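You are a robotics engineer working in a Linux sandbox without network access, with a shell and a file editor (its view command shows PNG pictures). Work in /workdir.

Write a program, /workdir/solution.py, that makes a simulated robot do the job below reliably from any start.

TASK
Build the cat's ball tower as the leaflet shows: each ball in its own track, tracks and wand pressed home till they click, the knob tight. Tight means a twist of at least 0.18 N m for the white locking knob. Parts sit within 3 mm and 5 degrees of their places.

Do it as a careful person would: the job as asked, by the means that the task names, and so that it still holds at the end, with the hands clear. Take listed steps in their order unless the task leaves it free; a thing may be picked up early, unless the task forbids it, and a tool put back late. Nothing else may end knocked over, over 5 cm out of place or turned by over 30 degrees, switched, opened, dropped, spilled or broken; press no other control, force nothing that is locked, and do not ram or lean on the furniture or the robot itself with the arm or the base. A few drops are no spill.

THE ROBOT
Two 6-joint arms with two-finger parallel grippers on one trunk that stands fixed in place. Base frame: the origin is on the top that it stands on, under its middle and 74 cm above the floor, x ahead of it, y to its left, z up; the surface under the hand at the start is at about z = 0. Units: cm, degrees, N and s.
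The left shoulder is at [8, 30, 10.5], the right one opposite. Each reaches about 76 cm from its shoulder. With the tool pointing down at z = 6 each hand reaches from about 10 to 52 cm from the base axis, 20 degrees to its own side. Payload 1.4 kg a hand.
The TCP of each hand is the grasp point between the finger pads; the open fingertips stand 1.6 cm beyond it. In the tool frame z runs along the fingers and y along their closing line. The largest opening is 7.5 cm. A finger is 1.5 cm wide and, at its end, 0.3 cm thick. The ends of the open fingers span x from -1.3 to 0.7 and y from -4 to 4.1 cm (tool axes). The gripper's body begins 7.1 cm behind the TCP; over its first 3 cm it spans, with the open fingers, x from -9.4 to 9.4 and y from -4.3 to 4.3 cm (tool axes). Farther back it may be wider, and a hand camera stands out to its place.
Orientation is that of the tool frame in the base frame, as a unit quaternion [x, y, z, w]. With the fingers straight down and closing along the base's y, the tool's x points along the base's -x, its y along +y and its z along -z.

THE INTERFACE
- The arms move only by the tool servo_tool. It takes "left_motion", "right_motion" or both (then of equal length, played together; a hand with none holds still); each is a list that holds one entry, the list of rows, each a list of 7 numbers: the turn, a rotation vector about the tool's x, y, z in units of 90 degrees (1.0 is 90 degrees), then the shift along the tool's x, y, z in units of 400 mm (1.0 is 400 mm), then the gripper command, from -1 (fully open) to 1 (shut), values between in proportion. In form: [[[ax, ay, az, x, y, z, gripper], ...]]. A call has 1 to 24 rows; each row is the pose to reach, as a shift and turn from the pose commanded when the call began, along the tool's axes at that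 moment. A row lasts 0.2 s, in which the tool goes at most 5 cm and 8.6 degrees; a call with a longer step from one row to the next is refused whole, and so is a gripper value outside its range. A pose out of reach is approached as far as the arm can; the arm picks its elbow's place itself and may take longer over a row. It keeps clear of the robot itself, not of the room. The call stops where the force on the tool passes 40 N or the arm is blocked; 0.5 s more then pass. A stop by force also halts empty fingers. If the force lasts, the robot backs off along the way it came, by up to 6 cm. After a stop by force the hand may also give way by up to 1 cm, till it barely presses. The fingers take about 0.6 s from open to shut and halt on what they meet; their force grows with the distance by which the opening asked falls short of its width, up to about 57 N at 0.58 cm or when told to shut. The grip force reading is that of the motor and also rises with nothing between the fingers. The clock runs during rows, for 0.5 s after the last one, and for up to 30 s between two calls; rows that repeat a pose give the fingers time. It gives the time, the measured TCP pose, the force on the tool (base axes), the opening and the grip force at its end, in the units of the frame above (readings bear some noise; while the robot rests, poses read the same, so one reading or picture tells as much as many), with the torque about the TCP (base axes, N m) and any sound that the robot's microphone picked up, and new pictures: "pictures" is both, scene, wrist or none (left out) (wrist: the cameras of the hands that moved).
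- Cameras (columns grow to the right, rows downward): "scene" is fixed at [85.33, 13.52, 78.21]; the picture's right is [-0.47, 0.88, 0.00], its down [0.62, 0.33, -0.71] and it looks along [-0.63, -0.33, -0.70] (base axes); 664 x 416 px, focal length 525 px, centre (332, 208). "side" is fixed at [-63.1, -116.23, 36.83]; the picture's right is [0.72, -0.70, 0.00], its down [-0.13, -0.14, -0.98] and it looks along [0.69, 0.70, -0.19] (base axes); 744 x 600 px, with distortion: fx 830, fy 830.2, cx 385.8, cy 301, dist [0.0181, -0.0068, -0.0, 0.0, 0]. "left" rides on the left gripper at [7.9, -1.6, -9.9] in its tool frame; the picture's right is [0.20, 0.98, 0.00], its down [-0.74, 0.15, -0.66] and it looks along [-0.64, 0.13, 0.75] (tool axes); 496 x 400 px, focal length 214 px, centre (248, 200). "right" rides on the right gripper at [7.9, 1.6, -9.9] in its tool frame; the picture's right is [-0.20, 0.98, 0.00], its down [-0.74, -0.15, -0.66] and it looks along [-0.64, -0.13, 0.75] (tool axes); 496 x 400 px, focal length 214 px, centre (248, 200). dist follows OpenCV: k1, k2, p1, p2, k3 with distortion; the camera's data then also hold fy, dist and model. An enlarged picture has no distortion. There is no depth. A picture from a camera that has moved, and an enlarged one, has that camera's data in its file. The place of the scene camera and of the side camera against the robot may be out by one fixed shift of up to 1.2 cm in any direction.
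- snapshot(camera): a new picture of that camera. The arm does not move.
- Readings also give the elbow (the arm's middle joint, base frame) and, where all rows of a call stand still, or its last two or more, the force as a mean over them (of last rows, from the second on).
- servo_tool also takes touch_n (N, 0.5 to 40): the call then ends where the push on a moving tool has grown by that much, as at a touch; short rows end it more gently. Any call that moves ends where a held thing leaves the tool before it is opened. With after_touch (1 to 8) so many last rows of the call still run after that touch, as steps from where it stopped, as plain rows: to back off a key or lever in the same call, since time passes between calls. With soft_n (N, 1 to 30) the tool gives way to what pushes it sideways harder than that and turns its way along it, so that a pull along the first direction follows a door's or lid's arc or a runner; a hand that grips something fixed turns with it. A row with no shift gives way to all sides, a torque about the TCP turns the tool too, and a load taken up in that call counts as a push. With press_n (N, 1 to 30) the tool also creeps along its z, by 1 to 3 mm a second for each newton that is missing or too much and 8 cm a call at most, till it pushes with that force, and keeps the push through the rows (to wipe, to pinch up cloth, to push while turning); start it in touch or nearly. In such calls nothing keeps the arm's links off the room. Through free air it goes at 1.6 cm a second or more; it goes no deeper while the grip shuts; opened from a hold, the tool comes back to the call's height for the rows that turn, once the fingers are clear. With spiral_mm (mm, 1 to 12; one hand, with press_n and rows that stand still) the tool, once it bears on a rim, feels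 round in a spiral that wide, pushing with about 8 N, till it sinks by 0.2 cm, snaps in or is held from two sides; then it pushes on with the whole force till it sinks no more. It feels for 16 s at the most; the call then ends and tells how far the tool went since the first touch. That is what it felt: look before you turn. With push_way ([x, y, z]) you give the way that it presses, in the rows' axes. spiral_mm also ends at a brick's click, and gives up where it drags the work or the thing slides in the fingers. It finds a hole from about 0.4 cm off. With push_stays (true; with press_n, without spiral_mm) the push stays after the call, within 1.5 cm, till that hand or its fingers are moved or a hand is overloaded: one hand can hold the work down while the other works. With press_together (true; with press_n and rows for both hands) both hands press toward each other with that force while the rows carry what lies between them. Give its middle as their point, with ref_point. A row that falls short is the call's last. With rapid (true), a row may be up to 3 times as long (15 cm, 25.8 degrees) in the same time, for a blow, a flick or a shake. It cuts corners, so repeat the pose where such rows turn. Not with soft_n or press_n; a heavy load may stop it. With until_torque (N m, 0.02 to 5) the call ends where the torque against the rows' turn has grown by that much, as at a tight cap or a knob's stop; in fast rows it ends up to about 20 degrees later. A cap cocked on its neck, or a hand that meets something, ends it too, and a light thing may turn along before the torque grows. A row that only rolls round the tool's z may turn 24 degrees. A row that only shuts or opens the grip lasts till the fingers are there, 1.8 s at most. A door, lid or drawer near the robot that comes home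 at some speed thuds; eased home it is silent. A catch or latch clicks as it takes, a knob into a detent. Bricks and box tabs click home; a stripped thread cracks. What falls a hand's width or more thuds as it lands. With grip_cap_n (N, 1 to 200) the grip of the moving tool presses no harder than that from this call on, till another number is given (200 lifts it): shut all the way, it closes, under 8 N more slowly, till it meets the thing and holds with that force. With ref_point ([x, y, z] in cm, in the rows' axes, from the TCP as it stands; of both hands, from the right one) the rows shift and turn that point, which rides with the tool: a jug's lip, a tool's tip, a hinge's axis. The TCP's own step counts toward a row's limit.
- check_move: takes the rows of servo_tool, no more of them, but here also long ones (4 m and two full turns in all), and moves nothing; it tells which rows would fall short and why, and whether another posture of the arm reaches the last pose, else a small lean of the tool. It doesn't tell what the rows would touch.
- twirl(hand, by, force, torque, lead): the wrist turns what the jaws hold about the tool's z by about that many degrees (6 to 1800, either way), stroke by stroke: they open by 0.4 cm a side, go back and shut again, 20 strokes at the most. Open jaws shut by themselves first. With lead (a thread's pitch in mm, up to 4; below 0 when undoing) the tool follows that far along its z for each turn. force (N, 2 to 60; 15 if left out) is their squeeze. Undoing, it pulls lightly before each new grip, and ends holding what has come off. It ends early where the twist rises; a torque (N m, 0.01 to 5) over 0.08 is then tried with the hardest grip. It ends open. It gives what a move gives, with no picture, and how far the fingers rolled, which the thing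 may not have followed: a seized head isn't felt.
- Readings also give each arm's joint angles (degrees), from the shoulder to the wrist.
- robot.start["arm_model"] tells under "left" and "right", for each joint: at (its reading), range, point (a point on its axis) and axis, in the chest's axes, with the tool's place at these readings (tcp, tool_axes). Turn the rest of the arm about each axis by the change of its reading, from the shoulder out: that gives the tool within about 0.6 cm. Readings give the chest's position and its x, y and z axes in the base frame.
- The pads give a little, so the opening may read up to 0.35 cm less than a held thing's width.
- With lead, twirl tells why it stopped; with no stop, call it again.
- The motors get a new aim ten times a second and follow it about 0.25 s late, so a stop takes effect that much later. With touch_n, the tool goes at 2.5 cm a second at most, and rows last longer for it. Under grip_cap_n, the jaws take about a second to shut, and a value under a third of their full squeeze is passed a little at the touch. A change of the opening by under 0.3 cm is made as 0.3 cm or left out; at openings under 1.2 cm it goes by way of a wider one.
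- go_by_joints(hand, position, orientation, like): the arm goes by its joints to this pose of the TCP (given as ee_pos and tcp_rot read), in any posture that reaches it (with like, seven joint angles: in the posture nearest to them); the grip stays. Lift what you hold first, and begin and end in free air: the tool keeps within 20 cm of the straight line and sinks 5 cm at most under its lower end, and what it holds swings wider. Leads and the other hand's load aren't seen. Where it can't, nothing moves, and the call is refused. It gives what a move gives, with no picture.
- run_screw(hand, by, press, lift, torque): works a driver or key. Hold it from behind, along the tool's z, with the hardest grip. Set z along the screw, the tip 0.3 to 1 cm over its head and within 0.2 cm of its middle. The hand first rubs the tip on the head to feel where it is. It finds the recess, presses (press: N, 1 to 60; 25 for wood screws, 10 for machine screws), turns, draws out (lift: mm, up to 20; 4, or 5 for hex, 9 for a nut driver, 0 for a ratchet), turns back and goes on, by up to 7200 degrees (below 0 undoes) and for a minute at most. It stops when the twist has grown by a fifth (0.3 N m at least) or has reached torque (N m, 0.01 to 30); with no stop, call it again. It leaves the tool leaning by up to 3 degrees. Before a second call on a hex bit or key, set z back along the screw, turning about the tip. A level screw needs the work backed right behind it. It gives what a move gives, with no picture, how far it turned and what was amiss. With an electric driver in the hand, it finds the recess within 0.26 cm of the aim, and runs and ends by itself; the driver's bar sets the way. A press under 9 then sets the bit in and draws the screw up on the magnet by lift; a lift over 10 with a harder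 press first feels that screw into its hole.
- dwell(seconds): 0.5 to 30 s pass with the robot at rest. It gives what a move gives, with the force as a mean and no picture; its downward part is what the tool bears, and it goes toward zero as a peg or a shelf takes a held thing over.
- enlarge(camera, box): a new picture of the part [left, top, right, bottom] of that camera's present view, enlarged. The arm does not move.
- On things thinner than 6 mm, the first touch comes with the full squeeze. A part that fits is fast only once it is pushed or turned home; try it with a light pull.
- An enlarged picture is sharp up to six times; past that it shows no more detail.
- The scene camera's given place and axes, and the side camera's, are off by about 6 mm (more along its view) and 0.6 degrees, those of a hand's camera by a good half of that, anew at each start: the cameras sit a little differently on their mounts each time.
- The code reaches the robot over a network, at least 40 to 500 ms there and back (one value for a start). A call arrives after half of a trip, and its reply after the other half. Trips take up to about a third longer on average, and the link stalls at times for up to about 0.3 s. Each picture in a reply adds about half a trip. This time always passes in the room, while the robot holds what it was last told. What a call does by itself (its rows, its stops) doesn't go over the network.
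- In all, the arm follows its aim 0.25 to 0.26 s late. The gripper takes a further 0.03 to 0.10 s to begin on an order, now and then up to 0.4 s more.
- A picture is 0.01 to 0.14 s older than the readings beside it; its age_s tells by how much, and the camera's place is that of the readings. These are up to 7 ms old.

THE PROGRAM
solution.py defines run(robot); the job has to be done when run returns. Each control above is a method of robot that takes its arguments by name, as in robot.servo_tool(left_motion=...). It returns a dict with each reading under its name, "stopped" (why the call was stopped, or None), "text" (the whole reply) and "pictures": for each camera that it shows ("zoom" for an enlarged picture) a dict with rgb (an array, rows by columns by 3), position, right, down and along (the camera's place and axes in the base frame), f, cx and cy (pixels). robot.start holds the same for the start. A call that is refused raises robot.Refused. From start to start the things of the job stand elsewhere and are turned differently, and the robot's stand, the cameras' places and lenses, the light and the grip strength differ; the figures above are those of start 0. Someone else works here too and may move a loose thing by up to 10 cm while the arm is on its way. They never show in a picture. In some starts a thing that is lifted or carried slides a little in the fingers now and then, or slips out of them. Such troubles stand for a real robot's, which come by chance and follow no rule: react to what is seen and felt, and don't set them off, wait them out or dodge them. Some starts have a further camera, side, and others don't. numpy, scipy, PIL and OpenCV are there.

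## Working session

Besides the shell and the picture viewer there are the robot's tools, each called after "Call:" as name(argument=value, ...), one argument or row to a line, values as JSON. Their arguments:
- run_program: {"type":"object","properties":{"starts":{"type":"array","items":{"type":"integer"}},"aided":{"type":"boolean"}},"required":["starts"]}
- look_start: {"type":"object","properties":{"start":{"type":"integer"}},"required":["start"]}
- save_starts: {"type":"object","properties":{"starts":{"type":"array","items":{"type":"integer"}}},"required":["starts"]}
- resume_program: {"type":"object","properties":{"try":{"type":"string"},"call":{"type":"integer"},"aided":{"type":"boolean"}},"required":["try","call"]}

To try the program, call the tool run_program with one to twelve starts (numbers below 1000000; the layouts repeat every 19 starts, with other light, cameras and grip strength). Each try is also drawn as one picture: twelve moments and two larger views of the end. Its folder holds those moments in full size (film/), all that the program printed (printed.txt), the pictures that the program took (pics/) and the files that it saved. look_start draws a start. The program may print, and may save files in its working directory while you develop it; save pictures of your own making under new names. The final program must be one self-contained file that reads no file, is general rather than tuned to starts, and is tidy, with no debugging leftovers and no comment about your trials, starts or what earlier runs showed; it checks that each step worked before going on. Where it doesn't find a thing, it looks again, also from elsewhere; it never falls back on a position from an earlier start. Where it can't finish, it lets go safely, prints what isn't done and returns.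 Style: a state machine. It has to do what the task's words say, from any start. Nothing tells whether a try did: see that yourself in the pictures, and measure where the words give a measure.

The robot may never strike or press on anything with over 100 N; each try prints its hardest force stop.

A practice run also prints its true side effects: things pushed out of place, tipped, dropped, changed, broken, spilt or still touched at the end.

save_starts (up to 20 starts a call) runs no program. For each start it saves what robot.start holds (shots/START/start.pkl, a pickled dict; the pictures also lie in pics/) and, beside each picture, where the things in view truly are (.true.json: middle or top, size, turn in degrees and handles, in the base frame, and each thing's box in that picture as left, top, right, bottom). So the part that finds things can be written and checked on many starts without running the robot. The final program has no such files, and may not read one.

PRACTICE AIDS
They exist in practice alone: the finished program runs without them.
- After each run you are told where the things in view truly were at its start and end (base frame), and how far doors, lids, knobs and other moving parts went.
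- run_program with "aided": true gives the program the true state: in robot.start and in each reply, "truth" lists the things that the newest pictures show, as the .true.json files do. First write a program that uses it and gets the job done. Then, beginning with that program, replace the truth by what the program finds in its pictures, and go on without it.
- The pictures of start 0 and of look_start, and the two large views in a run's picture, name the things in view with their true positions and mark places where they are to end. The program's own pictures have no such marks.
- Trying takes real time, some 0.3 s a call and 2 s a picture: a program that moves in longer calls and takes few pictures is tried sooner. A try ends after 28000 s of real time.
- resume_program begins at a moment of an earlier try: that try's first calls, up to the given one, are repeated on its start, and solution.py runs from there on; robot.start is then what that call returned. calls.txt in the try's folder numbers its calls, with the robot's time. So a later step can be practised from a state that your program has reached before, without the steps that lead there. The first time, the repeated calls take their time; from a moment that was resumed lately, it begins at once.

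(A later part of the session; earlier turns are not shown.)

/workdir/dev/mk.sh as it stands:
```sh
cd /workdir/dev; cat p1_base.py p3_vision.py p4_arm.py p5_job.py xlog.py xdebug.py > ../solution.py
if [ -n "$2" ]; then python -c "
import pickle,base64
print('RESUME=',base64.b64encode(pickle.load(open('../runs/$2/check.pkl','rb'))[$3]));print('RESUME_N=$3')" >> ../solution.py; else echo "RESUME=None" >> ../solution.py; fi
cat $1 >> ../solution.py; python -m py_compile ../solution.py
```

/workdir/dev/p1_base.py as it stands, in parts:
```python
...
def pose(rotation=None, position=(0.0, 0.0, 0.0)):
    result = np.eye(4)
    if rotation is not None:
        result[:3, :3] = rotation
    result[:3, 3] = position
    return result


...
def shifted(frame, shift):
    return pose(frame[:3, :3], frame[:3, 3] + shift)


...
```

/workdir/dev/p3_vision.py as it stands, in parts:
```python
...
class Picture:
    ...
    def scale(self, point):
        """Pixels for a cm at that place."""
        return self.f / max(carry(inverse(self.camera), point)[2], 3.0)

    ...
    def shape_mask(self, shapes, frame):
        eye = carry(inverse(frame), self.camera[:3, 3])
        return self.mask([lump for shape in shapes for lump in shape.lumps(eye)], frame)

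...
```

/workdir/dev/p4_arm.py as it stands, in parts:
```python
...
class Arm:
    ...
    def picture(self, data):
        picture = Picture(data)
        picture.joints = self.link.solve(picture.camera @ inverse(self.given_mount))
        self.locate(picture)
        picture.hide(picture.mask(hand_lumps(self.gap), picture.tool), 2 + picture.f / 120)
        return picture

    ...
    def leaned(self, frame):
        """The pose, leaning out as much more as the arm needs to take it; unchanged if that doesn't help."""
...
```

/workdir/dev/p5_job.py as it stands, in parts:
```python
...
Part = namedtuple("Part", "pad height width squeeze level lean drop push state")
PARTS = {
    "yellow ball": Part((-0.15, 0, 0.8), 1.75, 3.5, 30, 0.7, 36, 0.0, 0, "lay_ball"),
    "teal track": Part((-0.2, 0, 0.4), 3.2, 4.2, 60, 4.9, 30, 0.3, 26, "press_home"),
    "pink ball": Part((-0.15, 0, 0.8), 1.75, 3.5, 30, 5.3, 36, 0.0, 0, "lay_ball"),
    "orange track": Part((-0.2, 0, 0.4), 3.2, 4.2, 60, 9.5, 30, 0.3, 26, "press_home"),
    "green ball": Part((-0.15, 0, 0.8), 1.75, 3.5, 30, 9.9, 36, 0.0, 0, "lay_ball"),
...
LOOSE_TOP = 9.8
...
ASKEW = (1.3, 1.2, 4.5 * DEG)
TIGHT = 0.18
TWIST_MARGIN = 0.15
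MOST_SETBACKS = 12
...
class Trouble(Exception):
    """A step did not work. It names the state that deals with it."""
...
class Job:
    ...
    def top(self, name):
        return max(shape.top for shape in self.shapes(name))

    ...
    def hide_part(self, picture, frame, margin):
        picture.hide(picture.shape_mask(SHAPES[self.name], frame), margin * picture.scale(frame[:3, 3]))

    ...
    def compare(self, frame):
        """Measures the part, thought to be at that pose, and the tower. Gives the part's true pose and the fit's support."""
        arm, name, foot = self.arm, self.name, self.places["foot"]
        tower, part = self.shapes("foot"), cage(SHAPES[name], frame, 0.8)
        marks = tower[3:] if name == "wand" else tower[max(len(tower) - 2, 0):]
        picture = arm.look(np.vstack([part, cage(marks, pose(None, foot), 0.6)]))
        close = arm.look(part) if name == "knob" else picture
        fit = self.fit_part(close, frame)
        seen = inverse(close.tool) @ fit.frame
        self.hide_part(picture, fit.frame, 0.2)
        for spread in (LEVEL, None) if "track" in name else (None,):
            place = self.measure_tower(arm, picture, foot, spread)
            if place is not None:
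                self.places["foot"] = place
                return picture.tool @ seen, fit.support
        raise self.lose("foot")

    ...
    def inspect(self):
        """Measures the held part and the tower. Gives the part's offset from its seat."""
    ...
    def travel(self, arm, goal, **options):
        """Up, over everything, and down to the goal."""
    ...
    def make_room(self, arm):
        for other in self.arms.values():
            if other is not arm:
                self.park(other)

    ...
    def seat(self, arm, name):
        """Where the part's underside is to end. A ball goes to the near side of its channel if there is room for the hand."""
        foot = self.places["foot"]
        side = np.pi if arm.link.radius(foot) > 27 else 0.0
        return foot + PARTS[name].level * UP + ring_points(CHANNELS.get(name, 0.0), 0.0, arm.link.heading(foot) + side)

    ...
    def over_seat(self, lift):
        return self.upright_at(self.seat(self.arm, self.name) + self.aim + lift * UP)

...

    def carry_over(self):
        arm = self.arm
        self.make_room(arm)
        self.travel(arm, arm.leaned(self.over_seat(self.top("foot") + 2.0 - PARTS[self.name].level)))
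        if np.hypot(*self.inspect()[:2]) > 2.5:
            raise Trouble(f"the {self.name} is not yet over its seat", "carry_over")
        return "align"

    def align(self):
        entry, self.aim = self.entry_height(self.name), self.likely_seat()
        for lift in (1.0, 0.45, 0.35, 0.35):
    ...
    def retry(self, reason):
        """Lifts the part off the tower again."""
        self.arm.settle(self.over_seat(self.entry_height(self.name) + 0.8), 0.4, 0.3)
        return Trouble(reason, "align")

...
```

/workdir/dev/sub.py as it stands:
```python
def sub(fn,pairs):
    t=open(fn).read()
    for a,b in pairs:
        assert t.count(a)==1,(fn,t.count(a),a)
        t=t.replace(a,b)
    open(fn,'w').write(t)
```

```bash
cd /workdir/dev; sed -n 284,362p p5_job.py
```

```text
    def park(self, arm):
        goal = self.lookout(arm, arm.link.point((70 if arm.hand == "left" else -70) * DEG, 25, 0))
        if np.linalg.norm(arm.frame[:3, 3] - goal[:3, 3]) > 4:
            self.travel(arm, goal)

    def make_room(self, arm):
        for other in self.arms.values():
            if other is not arm:
                self.park(other)

    # -- planning

    def hold_pose(self, arm, name, place, lean, twist=0.0):
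        """The tool's pose when it holds the part upright with its underside at that place."""
        part = PARTS[name]
        return arm.link.aimed(place + part.height * UP, lean, twist) @ pose(None, -np.array(part.pad))

    def seat(self, arm, name):
        """Where the part's underside is to end. A ball goes to the near side of its channel if there is room for the hand."""
        foot = self.places["foot"]
        side = np.pi if arm.link.radius(foot) > 27 else 0.0
        return foot + PARTS[name].level * UP + ring_points(CHANNELS.get(name, 0.0), 0.0, arm.link.heading(foot) + side)

    def upright_at(self, place):
        """The tool's pose that holds the part upright at that place, as it now sits in the fingers."""
        rotation = self.hold_pose(self.arm, self.name, place, self.lean, self.twist)[:3, :3]
        if self.name not in CHANNELS:
            rotation = swing(rotation @ self.held[:3, 2], UP) @ rotation
        return pose(rotation, place - rotation @ self.held[:3, 3])

    def over_seat(self, lift):
        return self.upright_at(self.seat(self.arm, self.name) + self.aim + lift * UP)

    def approach_height(self, name):
        """How far over its grip the hand is clear of the part."""
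        return self.top(name) - PARTS[name].height + 2.2

    def entry_height(self, name):
        """How far over its seat the part first touches the tower."""
        return 1.2 if name in CHANNELS else self.top("foot") - PARTS[name].level

    def plan(self, name):
        """Hand, lean and twist that suit both the place where the part lies and its seat."""
        options = []
        for arm in self.arms.values():
            for lean in np.arange(0, PARTS[name].lean + 1, 2) * DEG:
                seated = self.hold_pose(arm, name, self.seat(arm, name), lean)
                q = arm.solve(seated)
                pushed = arm.true_pose(q + arm.spring(q, PARTS[name].push))
                ease = min(arm.ease(seated), arm.ease(pushed) + 1, arm.ease(shifted(seated, (self.entry_height(name) + 1.0) * UP)))
                for twist in np.radians([0, 25, -25, 50, -50, 80, -80]) if ease > -3 else []:
                    grasp = self.hold_pose(arm, name, self.places[name], lean, twist)
                    points = carry(grasp, HAND_POINTS)
                    crowding = sum(self.obstructed(points, margin, [name]) for margin in (1.0, 0.2, -0.5))
                    if points[:, 2][HAND_POINTS[:, 2] < -5].min() > 2.2 and crowding < 3:
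                        both = min(ease, arm.ease(grasp), arm.ease(shifted(grasp, self.approach_height(name) * UP)))
                        far = arm.link.radius(self.places[name]) + arm.link.radius(self.places["foot"])
                        failures = sum(abs(line @ grasp[:3, 1]) > 0.8 for part, line in self.barred if part == name)
                        merit = min(both, 6.0) * 3 - (lean + abs(twist) / 2) / DEG / 4 - far / 8 - 15 * (crowding + 2 * failures)
                        options.append((merit, arm.hand, lean, twist))
                        if both > 0 and not crowding + failures:
                            break
        return max(options)[1:] if options else None

    def sweep(self, arm, lean):
        """The least and the most twist with which the hand can hold the knob on its stud."""
        limits = []
        for sign in (-1, 1):
            twist = 0.0
            while twist < 52 * DEG and all(
                    arm.ease(self.hold_pose(arm, "knob", self.seat(arm, "knob") + lift * UP, lean, sign * (twist + 5 * DEG))) > 2
                    for lift in (0.0, 1.5)):
                twist += 5 * DEG
            limits.append(sign * twist)
        return limits

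    # -- states: finding things

    def survey(self):
```

```bash
cd /workdir/dev; cat p3_vision.py
```

```text
# ---------------------------------------------------------------- shapes

class Turned:
    """A turned solid about its z axis. The profile (radius, height) runs from its underside upwards."""

    CELL = 0.02

    def __init__(self, colour, profile):
        self.colour, self.profile = colour, np.array(profile, float)
        self.radius, self.top = self.profile.max(0)
        self.bottom = self.profile[:, 1].min()
        closed = np.vstack([[0, self.profile[0, 1]], self.profile, [0, self.profile[-1, 1]]]) - [0, self.bottom]
        solid = np.zeros((int((self.top - self.bottom) / self.CELL) + 6, int(self.radius / self.CELL) + 4), np.uint8)
        cv2.fillPoly(solid, [np.round(closed / self.CELL + [0, 2]).astype(np.int32)], 1)
        self.solid = cv2.erode(solid, np.ones((3, 3), np.uint8)) > 0

    def raised(self, height):
        return Turned(self.colour, self.profile + [0, height])

    def lumps(self, eye):
        """Point sets whose convex hulls make up the solid."""
        rings = [ring_points(radius, height, np.arange(48) * np.pi / 24) for radius, height in self.profile]
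        return [np.vstack(pair) for pair in zip(rings, rings[1:])]

    def edges(self, eye):
        """Points and tangents of the corners and side lines that are in view from the eye."""
        points, tangents = [], []
        for index, (radius, height) in enumerate(self.profile):
            count = int(np.clip(18 * radius, 20, 110))
            angles = (np.arange(count) + 0.37 * index) * 2 * np.pi / count
            points.append(ring_points(radius, height, angles))
            tangents.append(ring_points(1.0, 0.0, angles + np.pi / 2))
        bearing, distance = np.arctan2(eye[1], eye[0]), np.hypot(eye[0], eye[1])
        for (radius, low), (upper_radius, high) in zip(self.profile, self.profile[1:]):
            if radius == upper_radius and high > low + 0.5 and distance > radius:
                heights = np.arange(low + 0.15, high - 0.1, 0.2)
                for side in (-1, 1):
                    points.append(ring_points(radius, heights, bearing + side * np.arccos(radius / distance)))
                    tangents.append(np.tile(UP, (len(heights), 1)))
        points, tangents = np.vstack(points), np.vstack(tangents)
        march = points[:, None] + unit(eye - points)[:, None] * np.geomspace(0.05, 16, 70)[:, None]
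        rows = np.clip(np.round((march[..., 2] - self.bottom) / self.CELL + 2), 0, self.solid.shape[0] - 1)
        columns = np.minimum(np.round(np.hypot(march[..., 0], march[..., 1]) / self.CELL), self.solid.shape[1] - 1)
        seen = ~self.solid[rows.astype(int), columns.astype(int)].any(1)
        return points[seen], tangents[seen]


class Pin(Turned):
    """A piece that may be sunk in a hole: it hides things, but its edges can't be relied on."""

    def edges(self, eye):
        return np.zeros((0, 3)), np.zeros((0, 3))


class Ball:
    def __init__(self, colour, radius, height):
        self.colour, self.radius, self.centre = colour, radius, height * UP
        self.top, self.bottom = height + radius, height - radius

    def raised(self, height):
        return Ball(self.colour, self.radius, self.centre[2] + height)

    def lumps(self, eye):
        return [self.edges(eye)[0]]

    def edges(self, eye):
        share = self.radius / np.linalg.norm(eye - self.centre)
        facing, angles = swing(UP, unit(eye - self.centre)), np.arange(60) * np.pi / 30
        rim = ring_points(self.radius * np.sqrt(1 - share ** 2), self.radius * share, angles)
        return self.centre + rim @ facing.T, ring_points(1.0, 0.0, angles + np.pi / 2) @ facing.T


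def ring_points(radius, height, angle):
    return np.stack(np.broadcast_arrays(radius * np.cos(angle), radius * np.sin(angle), height), -1)


def track_profile(radius, rim, floor, peg, peg_top, peg_chamfer):
    """A dish with a rim, a ball channel, a platform, a hub and a peg."""
    chamfer, inner, platform, hub, hub_top = 0.12, radius - 0.35, radius - 3.75, 2.1, floor + 4.2
    return [(radius, 0.1), (radius, rim - chamfer), (radius - chamfer, rim), (inner + chamfer, rim),
            (inner, rim - chamfer), (inner, floor), (platform, floor), (platform, floor + 1 - chamfer),
            (platform - chamfer, floor + 1), (hub, floor + 1), (hub, hub_top - chamfer), (hub - chamfer, hub_top),
            (peg, hub_top), (peg, peg_top - peg_chamfer), (peg - peg_chamfer, peg_top)]


SHAPES = {
    "foot": [Turned("purple", track_profile(8.85, 1.9, 0.7, 1.29, 5.9, 0.2))],
    "teal track": [Turned("teal", track_profile(7.65, 1.6, 0.4, 1.29, 5.6, 0.2))],
    "orange track": [Turned("orange", track_profile(6.45, 1.6, 0.4, 0.5, 7.4, 0.1))],
    "cover": [Turned("blue", [(5.2, 0), (5.2, 0.3), (1.8, 0.8), (1.8, 1.7), (1.7, 1.8), (0.625, 1.8)])],
    "knob": [Turned("white", [(1.65, 0), (1.7, 0.05), (1.7, 2.45), (1.65, 2.5), (0.3, 2.5)])],
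    "wand": [Pin("red", [(0.28, 0), (0.28, 1.0)]), Turned("red", [(0.7, 1.0), (0.7, 2.45), (0.6, 2.55)]), Ball("red", 1.2, 7.8)],
    "yellow ball": [Ball("yellow", 1.75, 1.75)],
    "pink ball": [Ball("pink", 1.75, 1.75)],
    "green ball": [Ball("green", 1.75, 1.75)],
}

# Middle and half width of the hue (degrees), and least saturation.
COLOURS = {"red": (2, 10, 0.35), "orange": (23, 11, 0.27), "yellow": (52, 17, 0.27), "green": (131, 20, 0.33),
           "teal": (182, 17, 0.22), "blue": (220, 19, 0.22), "purple": (270, 22, 0.2), "pink": (326, 24, 0.22)}

# A finger's outline in the tool frame, y counted outwards from its pad: from its back, over its tip, to its far side.
FINGER = np.array([(0.66, 2.09, -4.6), (0.64, 0.69, -1.24), (0.63, 0.22, 1.44), (0.6, 0.0, 1.42),
                   (-0.53, -0.07, 1.23), (-4.45, 0.18, -2.99)])


def finger_points(outline, gap, side):
    return (np.asarray(outline) + [0, gap / 2, 0]) * [1, side, 1]


def hand_lumps(gap):
    """The fingers and the gripper's body, as the hand camera sees them."""
    finger = [*FINGER, (0.8, 0.1, -7.0), (0.8, 2.5, -5.4), (0.8, 2.5, -7.5), (-8.0, 0.3, -7.0)]
    body = [(x, y, z) for x in (-9.0, 1.8) for y in (-5.0, 5.0) for z in (-7.0, -12.0)]
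    return [finger_points(finger, gap, -1), finger_points(finger, gap, 1), np.array(body)]


# ---------------------------------------------------------------- pictures

class Picture:
    """A picture with its camera's pose, and a mask of what hides the table in it."""

    def __init__(self, data):
        axes = Rotation.from_matrix(np.array([data["right"], data["down"], data["along"]]).T).as_matrix()
        self.camera = pose(axes, data["position"])
        self.f, self.centre = data["f"], np.array([data["cx"], data["cy"]]) - 0.5
        self.rgb = cv2.GaussianBlur(np.asarray(data["rgb"], np.float32), (0, 0), 0.7)
        self.hsv = cv2.cvtColor(self.rgb, cv2.COLOR_RGB2HSV)
        self.hidden = np.zeros(self.rgb.shape[:2], np.float32)
        self.tints = {}

    def blend(self, pictures):
        self.rgb = np.mean([picture.rgb for picture in pictures], 0)
        self.hsv = cv2.cvtColor(self.rgb, cv2.COLOR_RGB2HSV)

    def project(self, points):
        local = carry(inverse(self.camera), points)
        return self.f * local[..., :2] / np.maximum(local[..., 2:], 0.3) + self.centre

    def scale(self, point):
        """Pixels for a cm at that place."""
        return self.f / max(carry(inverse(self.camera), point)[2], 3.0)

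    def tint(self, colour):
        """How surely each pixel has that colour, from 0 to 1."""
        if colour not in self.tints:
            hue, saturation, value = np.moveaxis(self.hsv, 2, 0)
            if colour == "white":
                level = np.log(value + 20) / np.log(2.0) - 8.1
                self.tints[colour] = (1 + level / 1.5) * np.clip((0.4 - saturation) / 0.1, 0.7, 1)
            else:
                middle, width, least = COLOURS[colour]
                off = np.abs((hue - middle + 180) % 360 - 180)
                least = least * np.interp(value, (225, 250), (1, 0.55)).astype(np.float32)
                self.tints[colour] = (np.clip((width - off) / 4 + 0.5, 0, 1) * np.clip((saturation - least) / 0.1 + 0.5, 0, 1)
                                      * np.clip(value / 12 - 1, 0, 1))
        return self.tints[colour]

    def mask(self, lumps, frame):
        result = np.zeros(self.hidden.shape, np.float32)
        for lump in lumps:
            pixels = np.round(16 * np.clip(self.project(carry(frame, lump)), -4000, 4000)).astype(np.int32)
            cv2.fillConvexPoly(result, cv2.convexHull(pixels), 1.0, shift=4)
        return result

    def shape_mask(self, shapes, frame):
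        eye = carry(inverse(frame), self.camera[:3, 3])
        return self.mask([lump for shape in shapes for lump in shape.lumps(eye)], frame)

    def hide(self, mask, margin):
        self.hidden = np.maximum(self.hidden, grown(mask, margin))

    def normals(self, points, tangents):
        pixels = self.project(points)
        along = unit(self.project(points + 0.02 * tangents) - pixels)
        return pixels, np.c_[along[:, 1], -along[:, 0]]

    def edge_strength(self, pixels, normals):
        step = np.linalg.norm(sample(self.rgb, pixels + normals) - sample(self.rgb, pixels - normals), axis=-1)
        return step / (sample(self.hsv[..., 2], pixels) + 40)

    def nearest_edges(self, pixels, normals, reach):
        """The offset of the nearest clear edge along each normal, and how far it can be trusted."""
        offsets = np.arange(-reach - 0.5, reach + 0.6, 0.5)
        strength = self.edge_strength(pixels[:, None] + normals[:, None] * offsets[:, None], 0.8 * normals[:, None])
        return peaks(strength, offsets, np.sqrt(np.minimum(strength, 0.3)) * np.exp(-2.5 * (offsets / reach) ** 2), 0.12)

    def best_shift(self, points, tangents, reach):
        """The shift, up to the reach along each axis, that best lays the points on edges of the picture."""
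        normals, best = self.normals(points, tangents)[1], np.zeros(3)
        if len(points):
            cube, step = np.stack(np.meshgrid(*[np.arange(-8, 9)] * 3), -1).reshape(-1, 3), np.asarray(reach) / 8
            for _ in range(3):
                shifts, width = best + step * cube, max(0.8 * step.max() * self.scale(points.mean(0)), 0.8)
                strength = self.edge_strength(self.project(points + shifts[:, None]), width * normals)
                merit = np.sqrt(np.minimum(strength, 0.5)).mean(1) - 0.02 * ((shifts / reach) ** 2).sum(1)
                best, step = shifts[merit.argmax()], step / 3.5
        return best

    def colour_edges(self, colour, pixels, outward, reach):
        """The offset along each outward normal at which the colour ends, and how far it can be trusted."""
        offsets = np.linspace(-reach, reach, 31)
        places = pixels[:, None] + outward[:, None] * offsets[:, None]
        steps = np.array([1.0, 2.0, 3.5]) * max(1.0, reach / 12)
        tint = self.tint(colour)
        drop = np.mean([sample(tint, places - step * outward[:, None]) - sample(tint, places + step * outward[:, None])
                        for step in steps], 0)
        drop *= 1 - sample(self.hidden, places + steps[-1] * outward[:, None], 1.0)
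        return peaks(drop, offsets, drop * np.exp(-0.7 * (offsets / reach) ** 2), 0.8)


def sample(image, pixels, outside=0.0):
    flat = np.asarray(pixels, np.float32).reshape(-1, 2)
    padded = np.zeros((-(-max(len(flat), 1) // 1024) * 1024, 2), np.float32)
    padded[:len(flat)] = flat
    values = cv2.remap(image, padded.reshape(-1, 1024, 2), None, cv2.INTER_LINEAR, borderValue=outside)
    return values.reshape(len(padded), -1)[:len(flat)].reshape(np.shape(pixels)[:-1] + image.shape[2:])


def grown(mask, margin):
    size = 2 * int(round(abs(margin))) + 1
    return (cv2.dilate if margin > 0 else cv2.erode)(mask, cv2.getStructuringElement(cv2.MORPH_ELLIPSE, (size, size)))


def peaks(values, offsets, merit, clear):
    """In each row the local maximum of the most merit: its offset, and a weight that is 1 from 'clear' on."""
    is_peak = (values[:, 1:-1] >= values[:, :-2]) & (values[:, 1:-1] > values[:, 2:])
    rows, best = np.arange(len(values)), (is_peak * merit[:, 1:-1]).argmax(1) + 1
    before, peak, after = (values[rows, best + k] for k in (-1, 0, 1))
    between = np.clip(0.5 * (before - after) / np.minimum(before - 2 * peak + after, -1e-6), -0.5, 0.5)
    weight = is_peak[rows, best - 1] * np.clip((peak / clear - 0.25) / 0.75, 0, 1)
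    return offsets[best] + between * (offsets[1] - offsets[0]), weight


# ---------------------------------------------------------------- fitting

def nudged(frame, change):
    """The frame shifted by the first three numbers, and tilted about x and y by the last two."""
    return pose(turn([change[3], change[4], 0.0]) @ frame[:3, :3], frame[:3, 3] + change[:3])


class Fit:
    """Fits a stack of shapes, lowest first, to a picture: place and tilt, each held loosely to a guess.

    spread tells how far the guess may be out: sideways, in height and in tilt.
    riders are shapes that sit loosely on the stack: they only hide a part of it.
    """

    def __init__(self, picture, shapes, guess, spread, riders=()):
        self.picture, self.shapes, self.guess, self.riders = picture, shapes, guess, riders
        self.spread = np.array(spread)[[0, 0, 1, 2, 2]]
        self.change, self.frame = np.zeros(5), guess
        self.scale = picture.scale(carry(guess, (shapes[0].bottom + shapes[-1].top) / 2 * UP))
        starts = [self.likely_shift(2 * self.spread[:3])]
        if shapes[0].colour == "white":
            self.follow_edges(starts.pop())
        else:
            reach = max(2 * spread[0] * self.scale, 5.0)
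            while reach > 2.5:
                self.survey()
                self.follow_outline(reach)
                reach *= 0.55
            starts.append(self.likely_shift(np.minimum(2 * self.spread[:3], 0.8)))
        self.survey()
        starts += self.likely_tilts() if spread[2] > 0.6 * DEG else [self.change]
        self.support = self.follow_edges(max(map(self.follow_edges, starts), key=lambda trial: trial[0])[1])[0]
        doubts = np.sqrt(np.diag(np.linalg.inv(self.certainty)))
        self.doubt, self.tilt_doubt = doubts[:2].max(), doubts[3:].max()
        self.survey()

    def survey(self):
        """Lists the edge points that are in view, and measures how well the colours agree."""
        picture = self.picture
        hidden = np.maximum(picture.hidden, grown(picture.shape_mask(self.riders, self.frame), 1 + 0.15 * self.scale))
        eye = carry(inverse(self.frame), picture.camera[:3, 3])
        self.outlines, found, in_view, coloured = [], [], 0.0, 0.0
        for shape in self.shapes[::-1]:
            mask = picture.shape_mask([shape], self.frame)
            points, tangents = shape.edges(eye)
            pixels, normals = picture.normals(carry(self.frame, points), tangents @ self.frame[:3, :3].T)
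            free = sum(sample(hidden, pixels + k * normals, 1.0) for k in (-3, 3)) < 0.01
            side = np.round(sample(mask, pixels - 1.5 * normals) - sample(mask, pixels + 1.5 * normals))
            rim = free & (side != 0)
            self.outlines.append((shape.colour, points[rim], tangents[rim] * side[rim, None]))
            found.append(np.c_[points, tangents][free])
            shown = grown(mask, -1) * (1 - hidden)
            in_view += shown.sum()
            coloured += (shown * (picture.hsv[..., 1] < 0.35 if shape.colour == "white" else picture.tint(shape.colour))).sum()
            hidden = np.maximum(hidden, grown(mask, 1))
        self.points, self.tangents = np.hsplit(np.vstack(found), 2)
        self.colour = coloured / max(in_view, 1.0)

    def view(self, points, tangents):
        """Pixels and normals of the edge points, and how a change of the pose moves them along the normals."""
        pixels, normals = self.picture.normals(carry(self.frame, points), tangents @ self.frame[:3, :3].T)
        moved = [self.picture.project(carry(nudged(self.frame, step), points)) for step in 1e-3 * np.eye(5)]
        return pixels, normals, np.array([((shift - pixels) * normals).sum(1) / 1e-3 for shift in moved]).T

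    def update(self, slopes, offsets, weights, noise, spread):
        """A robust least-squares step. Neighbouring points err alike, so they count for less."""
        step = np.zeros(5)
        for slack in (6, 3, 1.5, 1, 1):
            weight = 0.15 * weights / noise ** 2 / (1 + ((offsets - slopes @ step) / (slack * noise)) ** 2)
            self.certainty = slopes.T @ (slopes * weight[:, None]) + np.diag(spread ** -2.0)
            step = np.linalg.solve(self.certainty, slopes.T @ (weight * offsets) - self.change / spread ** 2)
        self.change = self.change + step
        self.frame = nudged(self.guess, self.change)

    def follow_outline(self, reach):
        parts = []
        for colour, points, tangents in self.outlines:
            pixels, outward, slopes = self.view(points, tangents)
            parts.append(np.column_stack([slopes, *self.picture.colour_edges(colour, pixels, outward, reach)]))
        table = np.vstack(parts)
        self.update(table[:, :5], table[:, 5], table[:, 6], max(reach / 8, 0.7), np.minimum(self.spread, [9, 9, 9, DEG, DEG]))

    def likely_shift(self, reach):
        """A change without tilt, near the present one, that best matches all edges."""
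        self.survey()
        level, few = shifted(self.guess, self.change[:3]), slice(None, None, 1 + len(self.points) // 170)
        shift = self.picture.best_shift(carry(level, self.points[few]), self.tangents[few] @ level[:3, :3].T, reach)
        return np.r_[self.change[:3] + shift, 0.0, 0.0]

    def likely_tilts(self):
        """Changes that keep the outline where it is and best match the inner edges."""
        tilts = np.linspace(-2.2, 2.2, 13) * self.spread[3]
        tilts = np.stack(np.meshgrid(tilts, tilts), -1).reshape(-1, 2)
        steps = np.c_[-tilts @ np.linalg.solve(self.certainty[:3, :3], self.certainty[:3, 3:]).T, tilts]
        pixels, normals, slopes = self.view(self.points, self.tangents)
        strength = self.picture.edge_strength(pixels + normals * (steps @ slopes.T)[..., None], 1.2 * normals)
        merit = np.sqrt(np.minimum(strength, 0.3)).sum(1).astype(np.float32).reshape(13, 13)
        merit *= merit >= cv2.dilate(merit, np.ones((3, 3), np.uint8))
        return [self.change, *(self.change + steps[np.argsort(-merit.ravel())[:3]])]

    def follow_edges(self, change):
        """The share of the edge points that find their edge, and the change that does it."""
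        self.change, self.frame = change, nudged(self.guess, change)
        for reach in (3.5, 3, 2.5, 2, 2):
            pixels, normals, slopes = self.view(self.points, self.tangents)
            offsets, weights = self.picture.nearest_edges(pixels, normals, reach)
            self.update(slopes, offsets, weights, reach / 5, self.spread)
        return (weights * np.exp(-0.5 * (offsets / 0.8) ** 2)).sum() / max(len(weights), 1), self.change


def camera_offset(picture, gap):
    """How far a hand camera, given in the tool frame, sits from its given place, judged by the open fingers."""
    points, tangents = [], []
    for side in (-1, 1):
        outline = finger_points(FINGER, gap, side)
        for first, second, count in zip(outline, outline[1:], (12, 10, 3, 5, 14)):
            points.append(np.linspace(first, second, count + 2)[1:-1])
            tangents.append(np.tile(unit(second - first), (count, 1)))
    points = np.vstack(points)
    normals = picture.normals(points, np.vstack(tangents))[1]
    best, cube = np.zeros(3), np.stack(np.meshgrid(*[np.arange(-10, 11)] * 3), -1).reshape(-1, 3)
    for step, width in ((0.12, 2.0), (0.025, 0.8)):
        offsets = best + step * cube
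        strength = picture.edge_strength(picture.project(points - offsets[:, None]), width * normals)
        best = offsets[(np.sqrt(strength).mean(1) - 0.02 * (offsets ** 2).sum(1)).argmax()]
    return best


def search(picture, shape, floor, area):
    """Where on the floor, within the area (least and most x and y), a shape seems to stand: scores and places, best first."""
    height = floor + (shape.centre[2] if isinstance(shape, Ball) else shape.profile[shape.profile[:, 0] == shape.radius, 1].max())
    cell = shape.radius / 9
    xs, ys = (np.arange(low - 14 * cell, high + 14 * cell, cell) for low, high in area)
    pixels = picture.project(np.stack(np.broadcast_arrays(xs[:, None], ys, height), -1))
    in_view = 1 - sample(picture.hidden, pixels, 1.0)
    tint = sample(picture.tint(shape.colour), pixels) * in_view
    grid = np.mgrid[-14:15, -14:15] / 9
    radii = np.hypot(*grid)

    def mean(region):
        kernel = region.astype(np.float32) / region.sum()
        share = cv2.filter2D(in_view, -1, kernel)
        return cv2.filter2D(tint, -1, kernel) / np.maximum(share, 0.05), np.minimum(share / 0.55, 1)

    ring = (radii >= 1.15) & (radii <= 1.55)
    (inner, inner_share), (around, around_share) = mean((radii >= 0.3) & (radii <= 0.9)), mean(ring)
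    if shape.colour == "white":
        # Corners of white things look like a disc from one side only.
        halves = [ring & (grid[0] * np.cos(angle) + grid[1] * np.sin(angle) > 0) for angle in np.arange(8) * np.pi / 4]
        inner, around = 2 * inner, 2 * np.max([mean(half)[0] for half in halves], 0)
    score = ((inner - around) * inner_share * around_share)[14:-14, 14:-14]
    found = []
    for _ in range(3):
        row, column = np.unravel_index(score.argmax(), score.shape)
        found.append((float(score[row, column]), np.array([xs[row + 14], ys[column + 14], floor])))
        score[max(row - 12, 0):row + 13, max(column - 12, 0):column + 13] = 0
    return found
```

```bash
cd /workdir/dev; cat p4_arm.py; cat xcommon.py; cat vis3.py
```

```text
# ---------------------------------------------------------------- one arm

STIFFNESS = np.array([80.0, 80.0, 80.0, 10.0, 10.0, 10.0])  # N m for a radian between a joint and its command
FIRST_DOUBT = np.diag(np.r_[np.radians([1, 1, 1, 1.5, 1.5, 1, 1, 1, 1, 1, 0.5, 0.5, 0.3, 0.3]), 0.3] ** 2)


class Arm:
    """One hand and its camera. Poses given to it and by it are true ones, as far as it has learnt its errors."""

    def __init__(self, robot, hand):
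        self.robot, self.hand = robot, hand
        self.link = Linkage(robot.start["arm_model"][hand], np.array(robot.start["chest position"]))
        self.lag, self.surplus = np.zeros(6), np.zeros(6)
        self.errors, self.doubt = np.zeros(15), FIRST_DOUBT
        self.opening, self.heard = WIDE_OPEN, []
        self.note(robot.start)
        self.lens = Picture(robot.start["pictures"][hand])
        self.given_mount = self.mount = inverse(self.frame) @ self.lens.camera

    # -- what the arm knows of itself

    def note(self, reply):
        def value(name):
            return reply[f"{self.hand}_{name}"]
        self.joints = self.link.solve(pose(Rotation.from_quat(value("tcp_rot")).as_matrix(), value("ee_pos")))
        self.gap, self.force, self.moment = value("finger_gap"), np.array(value("ft_force")), np.array(value("moment"))
        if reply.get("heard"):
            self.heard.append(str(reply["heard"]))
        return reply

    def error_model(self, q):
        """Shift and turn of the tool for each error: joint offsets, sag, a tilted base, and a local rest."""
        slopes, frame = self.link.jacobian(q), self.link.forward(q)
        reach = frame[:3, 3] - np.r_[self.link.base, 0.0]
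        base = np.array([np.r_[np.cross(axis, reach), axis] for axis in np.eye(3)[:2]]).T
        local = np.zeros((6, 3))
        local[3:, :2], local[2, 2] = about(2, q[0])[:, :2], 1
        return np.hstack([slopes, slopes[:, 1:5] * self.link.levers(q)[1:5] / 25, base, local])

    def true_pose(self, q):
        frame, error = self.link.forward(q), self.error_model(q) @ self.errors
        return pose(turn(error[3:]) @ frame[:3, :3], frame[:3, 3] + error[:3])

    @property
    def frame(self):
        return self.true_pose(self.joints)

    def solve(self, frame):
        q = self.link.solve(frame)
        for _ in range(2):
            error = self.error_model(q) @ self.errors
            q = self.link.solve(pose(turn(-error[3:]) @ frame[:3, :3], frame[:3, 3] - error[:3]))
        return q

    def learn(self, fit, floor, sure):
        """Learns from a thing that stands level on a known floor; a distant one counts for less.

        Where it doesn't look so, the thing lies askew. If it is sure to be level, the arm has learnt wrongly so far.
        """
        picture, frame, blur = fit.picture, fit.frame, max(fit.tilt_doubt / DEG - 0.12, 0.0)
        model = self.error_model(picture.joints)
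        rise = model[2] + np.cross(model[3:].T, frame[:3, 3] - picture.tool[:3, 3])[:, 2]
        slopes = np.vstack([rise, np.cross(model[3:].T, frame[:3, 2]).T[:2]])
        misfit = np.array([floor - frame[2, 3], -frame[0, 2], -frame[1, 2]])
        doubt = self.doubt + np.diag(np.r_[np.zeros(12), 0.2 * DEG, 0.2 * DEG, 0.06] ** 2)
        noise = np.diag(np.r_[(0.08 if sure else 0.2) + 1.3 * blur, np.full(2, 0.25 + 4 * blur) * DEG] ** 2)
        if misfit @ np.linalg.solve(slopes @ doubt @ slopes.T + noise, misfit) > 30:
            if not sure or blur > 0.05:
                return
            doubt = doubt + FIRST_DOUBT
        gain = doubt @ slopes.T @ np.linalg.inv(slopes @ doubt @ slopes.T + noise)
        self.errors, self.doubt = self.errors + gain @ misfit, doubt - gain @ slopes @ doubt
        self.locate(picture)

    # -- looking

    def locate(self, picture):
        picture.tool = self.true_pose(picture.joints)
        picture.camera = picture.tool @ self.mount

    def picture(self, data):
        picture = Picture(data)
        picture.joints = self.link.solve(picture.camera @ inverse(self.given_mount))
        self.locate(picture)
        picture.hide(picture.mask(hand_lumps(self.gap), picture.tool), 2 + picture.f / 120)
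        return picture

    def look(self, points=None):
        """A picture of the whole view, or an enlarged one of the part that holds the points."""
        if points is None:
            return self.picture(self.robot.snapshot(camera=self.hand)["pictures"][self.hand])
        self.lens.camera = self.frame @ self.mount
        pixels, size = self.lens.project(points), np.array(self.lens.hidden.shape[::-1])
        low, high = np.clip(pixels.min(0), 0, size), np.clip(pixels.max(0), 0, size)
        half = size * np.clip(((high - low) / size).max(), 0.25, 1) / 2
        middle = np.clip((low + high) / 2, half, size - half)
        box = [int(v) for v in (*(middle - half), *(middle + half))]
        return self.picture(self.robot.enlarge(camera=self.hand, box=box)["pictures"]["zoom"])

    def find_mount(self, pictures):
        """Finds the camera's true place from the open fingers, which stand out in the mean of several pictures."""
        self.lens.blend(pictures)
        self.lens.camera = self.given_mount
        self.mount = shifted(self.given_mount, camera_offset(self.lens, self.gap))

    # -- moving

    def send(self, commands, opening, **options):
        """Plays joint commands, the first of which is in force now. Long steps are split."""
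        frames = [self.link.forward(commands[0])]
        for first, second in zip(commands, commands[1:]):
            step = inverse(frames[-1]) @ self.link.forward(second)
            count = 1 + int(max(np.linalg.norm(step[:3, 3]) / 4.5, np.linalg.norm(turn_of(step[:3, :3])) / (7.5 * DEG)))
            frames += [self.link.forward(q) for q in np.linspace(first, second, count + 1)[1:]]
        self.opening = opening
        for begin in range(0, len(frames) - 1, 24):
            steps = [inverse(frames[begin]) @ frame for frame in frames[begin + 1:begin + 25]]
            rows = [[float(v) for v in (*turn_of(step[:3, :3]) / (90 * DEG), *step[:3, 3] / 40, 1 - 2 * opening / WIDE_OPEN)]
                    for step in steps]
            reply = self.note(self.robot.servo_tool(**{f"{self.hand}_motion": [rows]}, **options))
            if reply["stopped"]:
                break
        self.lag = np.zeros(6) if reply["stopped"] else commands[-1] - self.joints
        return reply

    def follow(self, frames, opening=None, touching=False, force=0.0, **options):
        """Goes through the poses. A joint trails its command by a dead band, so the command leads by as much.

        In free air, a joint that has moved rests at the edge of its band, however far it may seem to trail.
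        A tool that is touching something may also bear down on it with a force.
        """
        anchor, commands, moved = self.joints, [self.joints + self.lag], np.zeros(6, bool)
        lead = np.clip((self.lag - self.spring(anchor, force)) / self.link.dead_band(anchor), -1, 1)
        for frame in frames:
            change = self.solve(frame) - anchor
            moves = np.abs(change) > np.where(change * lead > 0, 0.02, 0.12) * DEG
            anchor, lead, moved = anchor + moves * change, np.where(moves, np.sign(change), lead), moved | moves
            commands.append(anchor + lead * self.link.dead_band(anchor) + self.spring(anchor, force))
        reply = self.send(commands + commands[-1:] * 2, self.opening if opening is None else opening, **options)
        if not touching and not reply["stopped"]:
            band = self.link.dead_band(anchor)
            usual = np.where(moved, lead * band, np.clip(self.lag, -band, band))
            self.lag, self.surplus = usual, self.surplus + self.lag - usual
        return reply

    def line(self, start, goal, pace):
        """Poses from one to the other, round the arm's base, a pace (cm) apart."""
        ends = []
        for frame in (start, goal):
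            heading = self.link.heading(frame[:3, 3])
            ends += [np.array([heading, self.link.radius(frame[:3, 3]), frame[2, 3]]), about(2, -heading) @ frame[:3, :3]]
        first, first_attitude, last, last_attitude = ends
        change, twist = last - first, turn_of(first_attitude.T @ last_attitude)
        length = max(np.linalg.norm(change * [max(first[1], last[1]), 1, 1]), 25 * np.linalg.norm(twist))
        frames = []
        for share in np.linspace(0, 1, 2 + int(length / pace))[1:]:
            heading, radius, height = first + share * change
            frames.append(pose(about(2, heading) @ first_attitude @ turn(share * twist), self.link.point(heading, radius, height)))
        return frames

    def go(self, goal, pace=2.0, **options):
        return self.follow(self.line(self.frame, goal, pace), **options)

    def settle(self, goal, pace, within):
        """Goes to the goal and makes up what is missing. Tells whether the way was free; if not, it stops pushing."""
        self.surplus = np.zeros(6)
        for attempt in range(3):
            start, reply = self.frame, self.go(goal, pace)
            way, miss = (np.linalg.norm(self.frame[:3, 3] - frame[:3, 3]) for frame in (start, goal))
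            if reply["stopped"] or miss < within:
                return not reply["stopped"]
            if attempt and miss > within + 0.5 and way < miss / 2 and "out of reach" not in reply["text"]:
                self.lag = self.lag + self.surplus
                self.relax()
                return False
        return True

    def grip(self, opening, rows=4, **options):
        return self.send([self.joints + self.lag] * (rows + 1), opening, **options)

    def spring(self, q, force):
        """How far the commands must lead the joints for the tool to push straight down with that force."""
        return -force * self.link.jacobian(q)[2] / 100 / STIFFNESS

    def bear_down(self, most):
        """Pushes straight down, harder and harder till a sound is heard, and takes the push off again."""
        start, correction = self.frame, np.zeros(6)
        for force in np.arange(3, most + 1, 3):
            q = self.solve(shifted(start, (self.frame[2, 3] - start[2, 3]) * UP))
            correction += 0.6 * (q - self.joints)
            reply = self.ramp(q + correction + self.spring(q, force), 3)
            if self.heard or reply["stopped"] or np.linalg.norm(self.frame[:2, 3] - start[:2, 3]) > 1.2:
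                break
        self.relax()

    def relax(self):
        self.ramp(self.joints, 6)

    def ramp(self, command, rows):
        return self.send([*np.linspace(self.joints + self.lag, command, rows + 1), command], self.opening)

    def orbit(self, centre, angle, step):
        """Poses that turn the hand about the vertical through the centre."""
        start = shifted(self.frame, -centre)
        return [shifted(pose(about(2, part)) @ start, centre) for part in np.linspace(0, angle, 2 + int(abs(angle) / step))[1:]]

    def rise(self, height):
        self.settle(self.leaned(shifted(self.frame, height * UP)), 1.0, 0.8)

    # -- what it can reach

    def ease(self, frame):
        """How easily the arm takes a pose, in degrees: below zero it can't, or its camera comes too near its shoulder."""
        q = self.solve(frame)
        shoulder, elbow = self.link.chain(q)[0][:2]
        room = np.inf
        for point in carry(frame, [self.given_mount[:3, 3], (0, 0, 0)]):
            along = np.clip(np.dot(point - shoulder, unit(elbow - shoulder)), -self.link.shoulder_up, self.link.upper)
            nearest = shoulder + along * (unit(elbow - shoulder) if along > 0 else UP)
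            room = min(room, np.linalg.norm(point - nearest) - 8.5)
        return min(self.link.slack(q) / DEG - 1.5, 3 * room)

    def leaned(self, frame):
        """The pose, leaning out as much more as the arm needs to take it; unchanged if that doesn't help."""
        across = about(2, self.link.heading(frame[:3, 3]))[:, 1]
        for lean in np.arange(0, 60, 3) * DEG:
            trial = pose(turn(-lean * across) @ frame[:3, :3], frame[:3, 3])
            if self.ease(trial) > 0.5:
                return trial
        return frame

def T(n):
    l=[t for k,t in R.truth.items() if n in k and ('tray' not in k)]
    return l[0] if l else dict(centre=[0,0,0],tilt=0,yaw=0)
def tr(*ns): return [(n,T(n)['centre'],T(n).get('tilt'),T(n).get('yaw')) for n in ns]
def show(tag,r,*ns):
    a=J.arm; P=a.frame@J.held if J.held is not None else a.frame
    say(R.n,tag,P[:3,3]-(J.seat(a,J.name) if 'foot' in J.places and J.name else 0),np.degrees(P[:2,2]),'F',a.force,'M',a.moment,'gap',a.gap,extra(r),tr(*ns))
_send=Arm.send
def send(s,*a,**k):
    r=_send(s,*a,**k)
    if extra(r).strip() or 'press_n' in k or R.tag in('screw_knob','start_knob','press_home'): show('   call '+str({x:y for x,y in k.items() if x!='push_way'}),r,*([J.name.split()[0]] if J.name else []),'foot')
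    return r
Arm.send=send
_insp=Job.inspect
def insp(s):
    o=_insp(s); say('   offset',o,'aim',s.aim[:2],tr(s.name.split()[0],'foot')); return o
Job.inspect=insp
_settle=Arm.settle
def settle(s,goal,pace,within):
    n=R.n; ok=_settle(s,goal,pace,within); miss=np.linalg.norm(s.frame[:3,3]-goal[:3,3])
    if not ok or miss>within+0.1: say('   SETTLE',R.n,R.tag,ok,'calls',R.n-n,'miss %.2f within %.2f'%(miss,within))
    return ok
Arm.settle=settle
_print=print
def print(*a): _print(R.n,*a); say('!!',R.n,*a)
def loop(s,until=None):
    while s!='done' and s!=until:
        say(R.n,'STATE',s,J.name,J.arm.hand,'%.0f %.0f'%(J.lean/DEG,J.twist/DEG),'t',R.state['clock']); R.tag=s; checkpoint(J,R,s)
        s=J.step(s)
def run(robot):
    global R,J
    R=Spy(robot); SPY[0]=R
    try:
        J,s=restore(R) if RESUME else (Job(R),'survey')
        main(s)
    finally: dump(R)
def main(s): loop(s)
exec(open('feas2.py').read().split("if __name__")[0])
np.set_printoptions(precision=2)
name='teal track'; rows=[]
for f in sorted(glob.glob('/workdir/runs/02[89]_*/check.pkl')+glob.glob('/workdir/runs/03*/check.pkl')):
    C=pickle.load(open(f,'rb'))
    for n in sorted(C):
        c=pickle.loads(C[n])
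        if c['state']=='insert' and c['job']['name']==name: break
    else: continue
    hand=c['hand']; A=c['arms'][hand]; mount=A['mount']; held=c['job']['held']
    d=c['start']['pictures'][hand]; d['rgb']=np.zeros((400,496,3),np.uint8); pic=Picture(d)
    res=[]
    for dx,side,lift in ((0,0,3.0),(0,0,1.3),(-0.35,0,1.3),(0,4,5.5),(0,-4,5.5)):
        H=shifted(held,[dx,0,0]); place=np.array([0,0,4.9+lift]); P=pose(None,place)@inverse(H); foot=side*P[:3,1]*[1,1,0]
        pic.camera=P@mount; pic.hidden[:]=0
        pic.hide(pic.shape_mask(SHAPES[name],pose(None,place)),0.2*pic.scale(place)); pic.hide(pic.mask(hand_lumps(4.1),P),4)
        F=Fit.__new__(Fit); F.picture=pic; F.shapes=SHAPES['foot']; F.riders=(); F.frame=pose(None,foot); F.scale=10; F.survey()
        res.append((len(F.points),round(float((pic.shape_mask(F.shapes,F.frame)*(1-pic.hidden)).sum()/pic.scale(foot)**2),1)))
    rows.append((res[1][0],f.split('/')[-2],'mount',mount[:3,3]-A['given_mount'][:3,3],'hub',carry(held,3.2*UP),res))
rows.sort(key=lambda r:r[0])
for r in rows[:6]+rows[len(rows)//2:][:1]+rows[-1:]: print(*r[1:])
print('mount sd',np.std([r[3] for r in rows],0),'hub mean',np.mean([r[5] for r in rows],0),'sd',np.std([r[5] for r in rows],0))
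```

```bash
cd /workdir/dev; cp p5_job.py old/p5_job_v2.py; python - <<'E'
from sub import sub
sub('p5_job.py',[
('"teal track": Part((-0.2, 0, 0.4)','"teal track": Part((-0.45, 0, 0.4)'),
('''        self.hide_part(picture, fit.frame, 0.2)
        for spread''','''        self.hide_part(picture, fit.frame, 0.2)
        if name == "teal track" and picture.area_in_view(tower, foot) < LEAST_VIEW:
            return fit.frame, fit.support
        for spread'''),
('TIGHT = 0.18\n','LEAST_VIEW = 12.0\nTIGHT = 0.18\n'),
('''    def carry_over(self):
        arm = self.arm
        self.make_room(arm)
        self.travel(arm, arm.leaned(self.over_seat(self.top("foot") + 2.0 - PARTS[self.name].level)))
''','''    def carry_over(self):
        """Brings the part over its seat. From there the teal track may hide the foot, so that is first seen from the side."""
        arm, level = self.arm, PARTS[self.name].level
        self.make_room(arm)
        if self.name == "teal track":
            above = self.over_seat(LOOSE_TOP + 1.5 - level)
            self.travel(arm, arm.leaned(shifted(above, 4.0 * above[:3, 1])))
            self.inspect()
        self.travel(arm, arm.leaned(self.over_seat(self.top("foot") + 2.0 - level)))
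'''),
('''        return Trouble(reason, "align")''','''        return Trouble(reason, "carry_over")'''),
])
sub('p3_vision.py',[
('''    def hide(self, mask, margin):''','''    def area_in_view(self, shapes, place):
        return (self.shape_mask(shapes, pose(None, place)) * (1 - self.hidden)).sum() / self.scale(place) ** 2

    def hide(self, mask, margin):'''),
])
E
sh mk.sh xcommon.py
```

```text
(no output)
```

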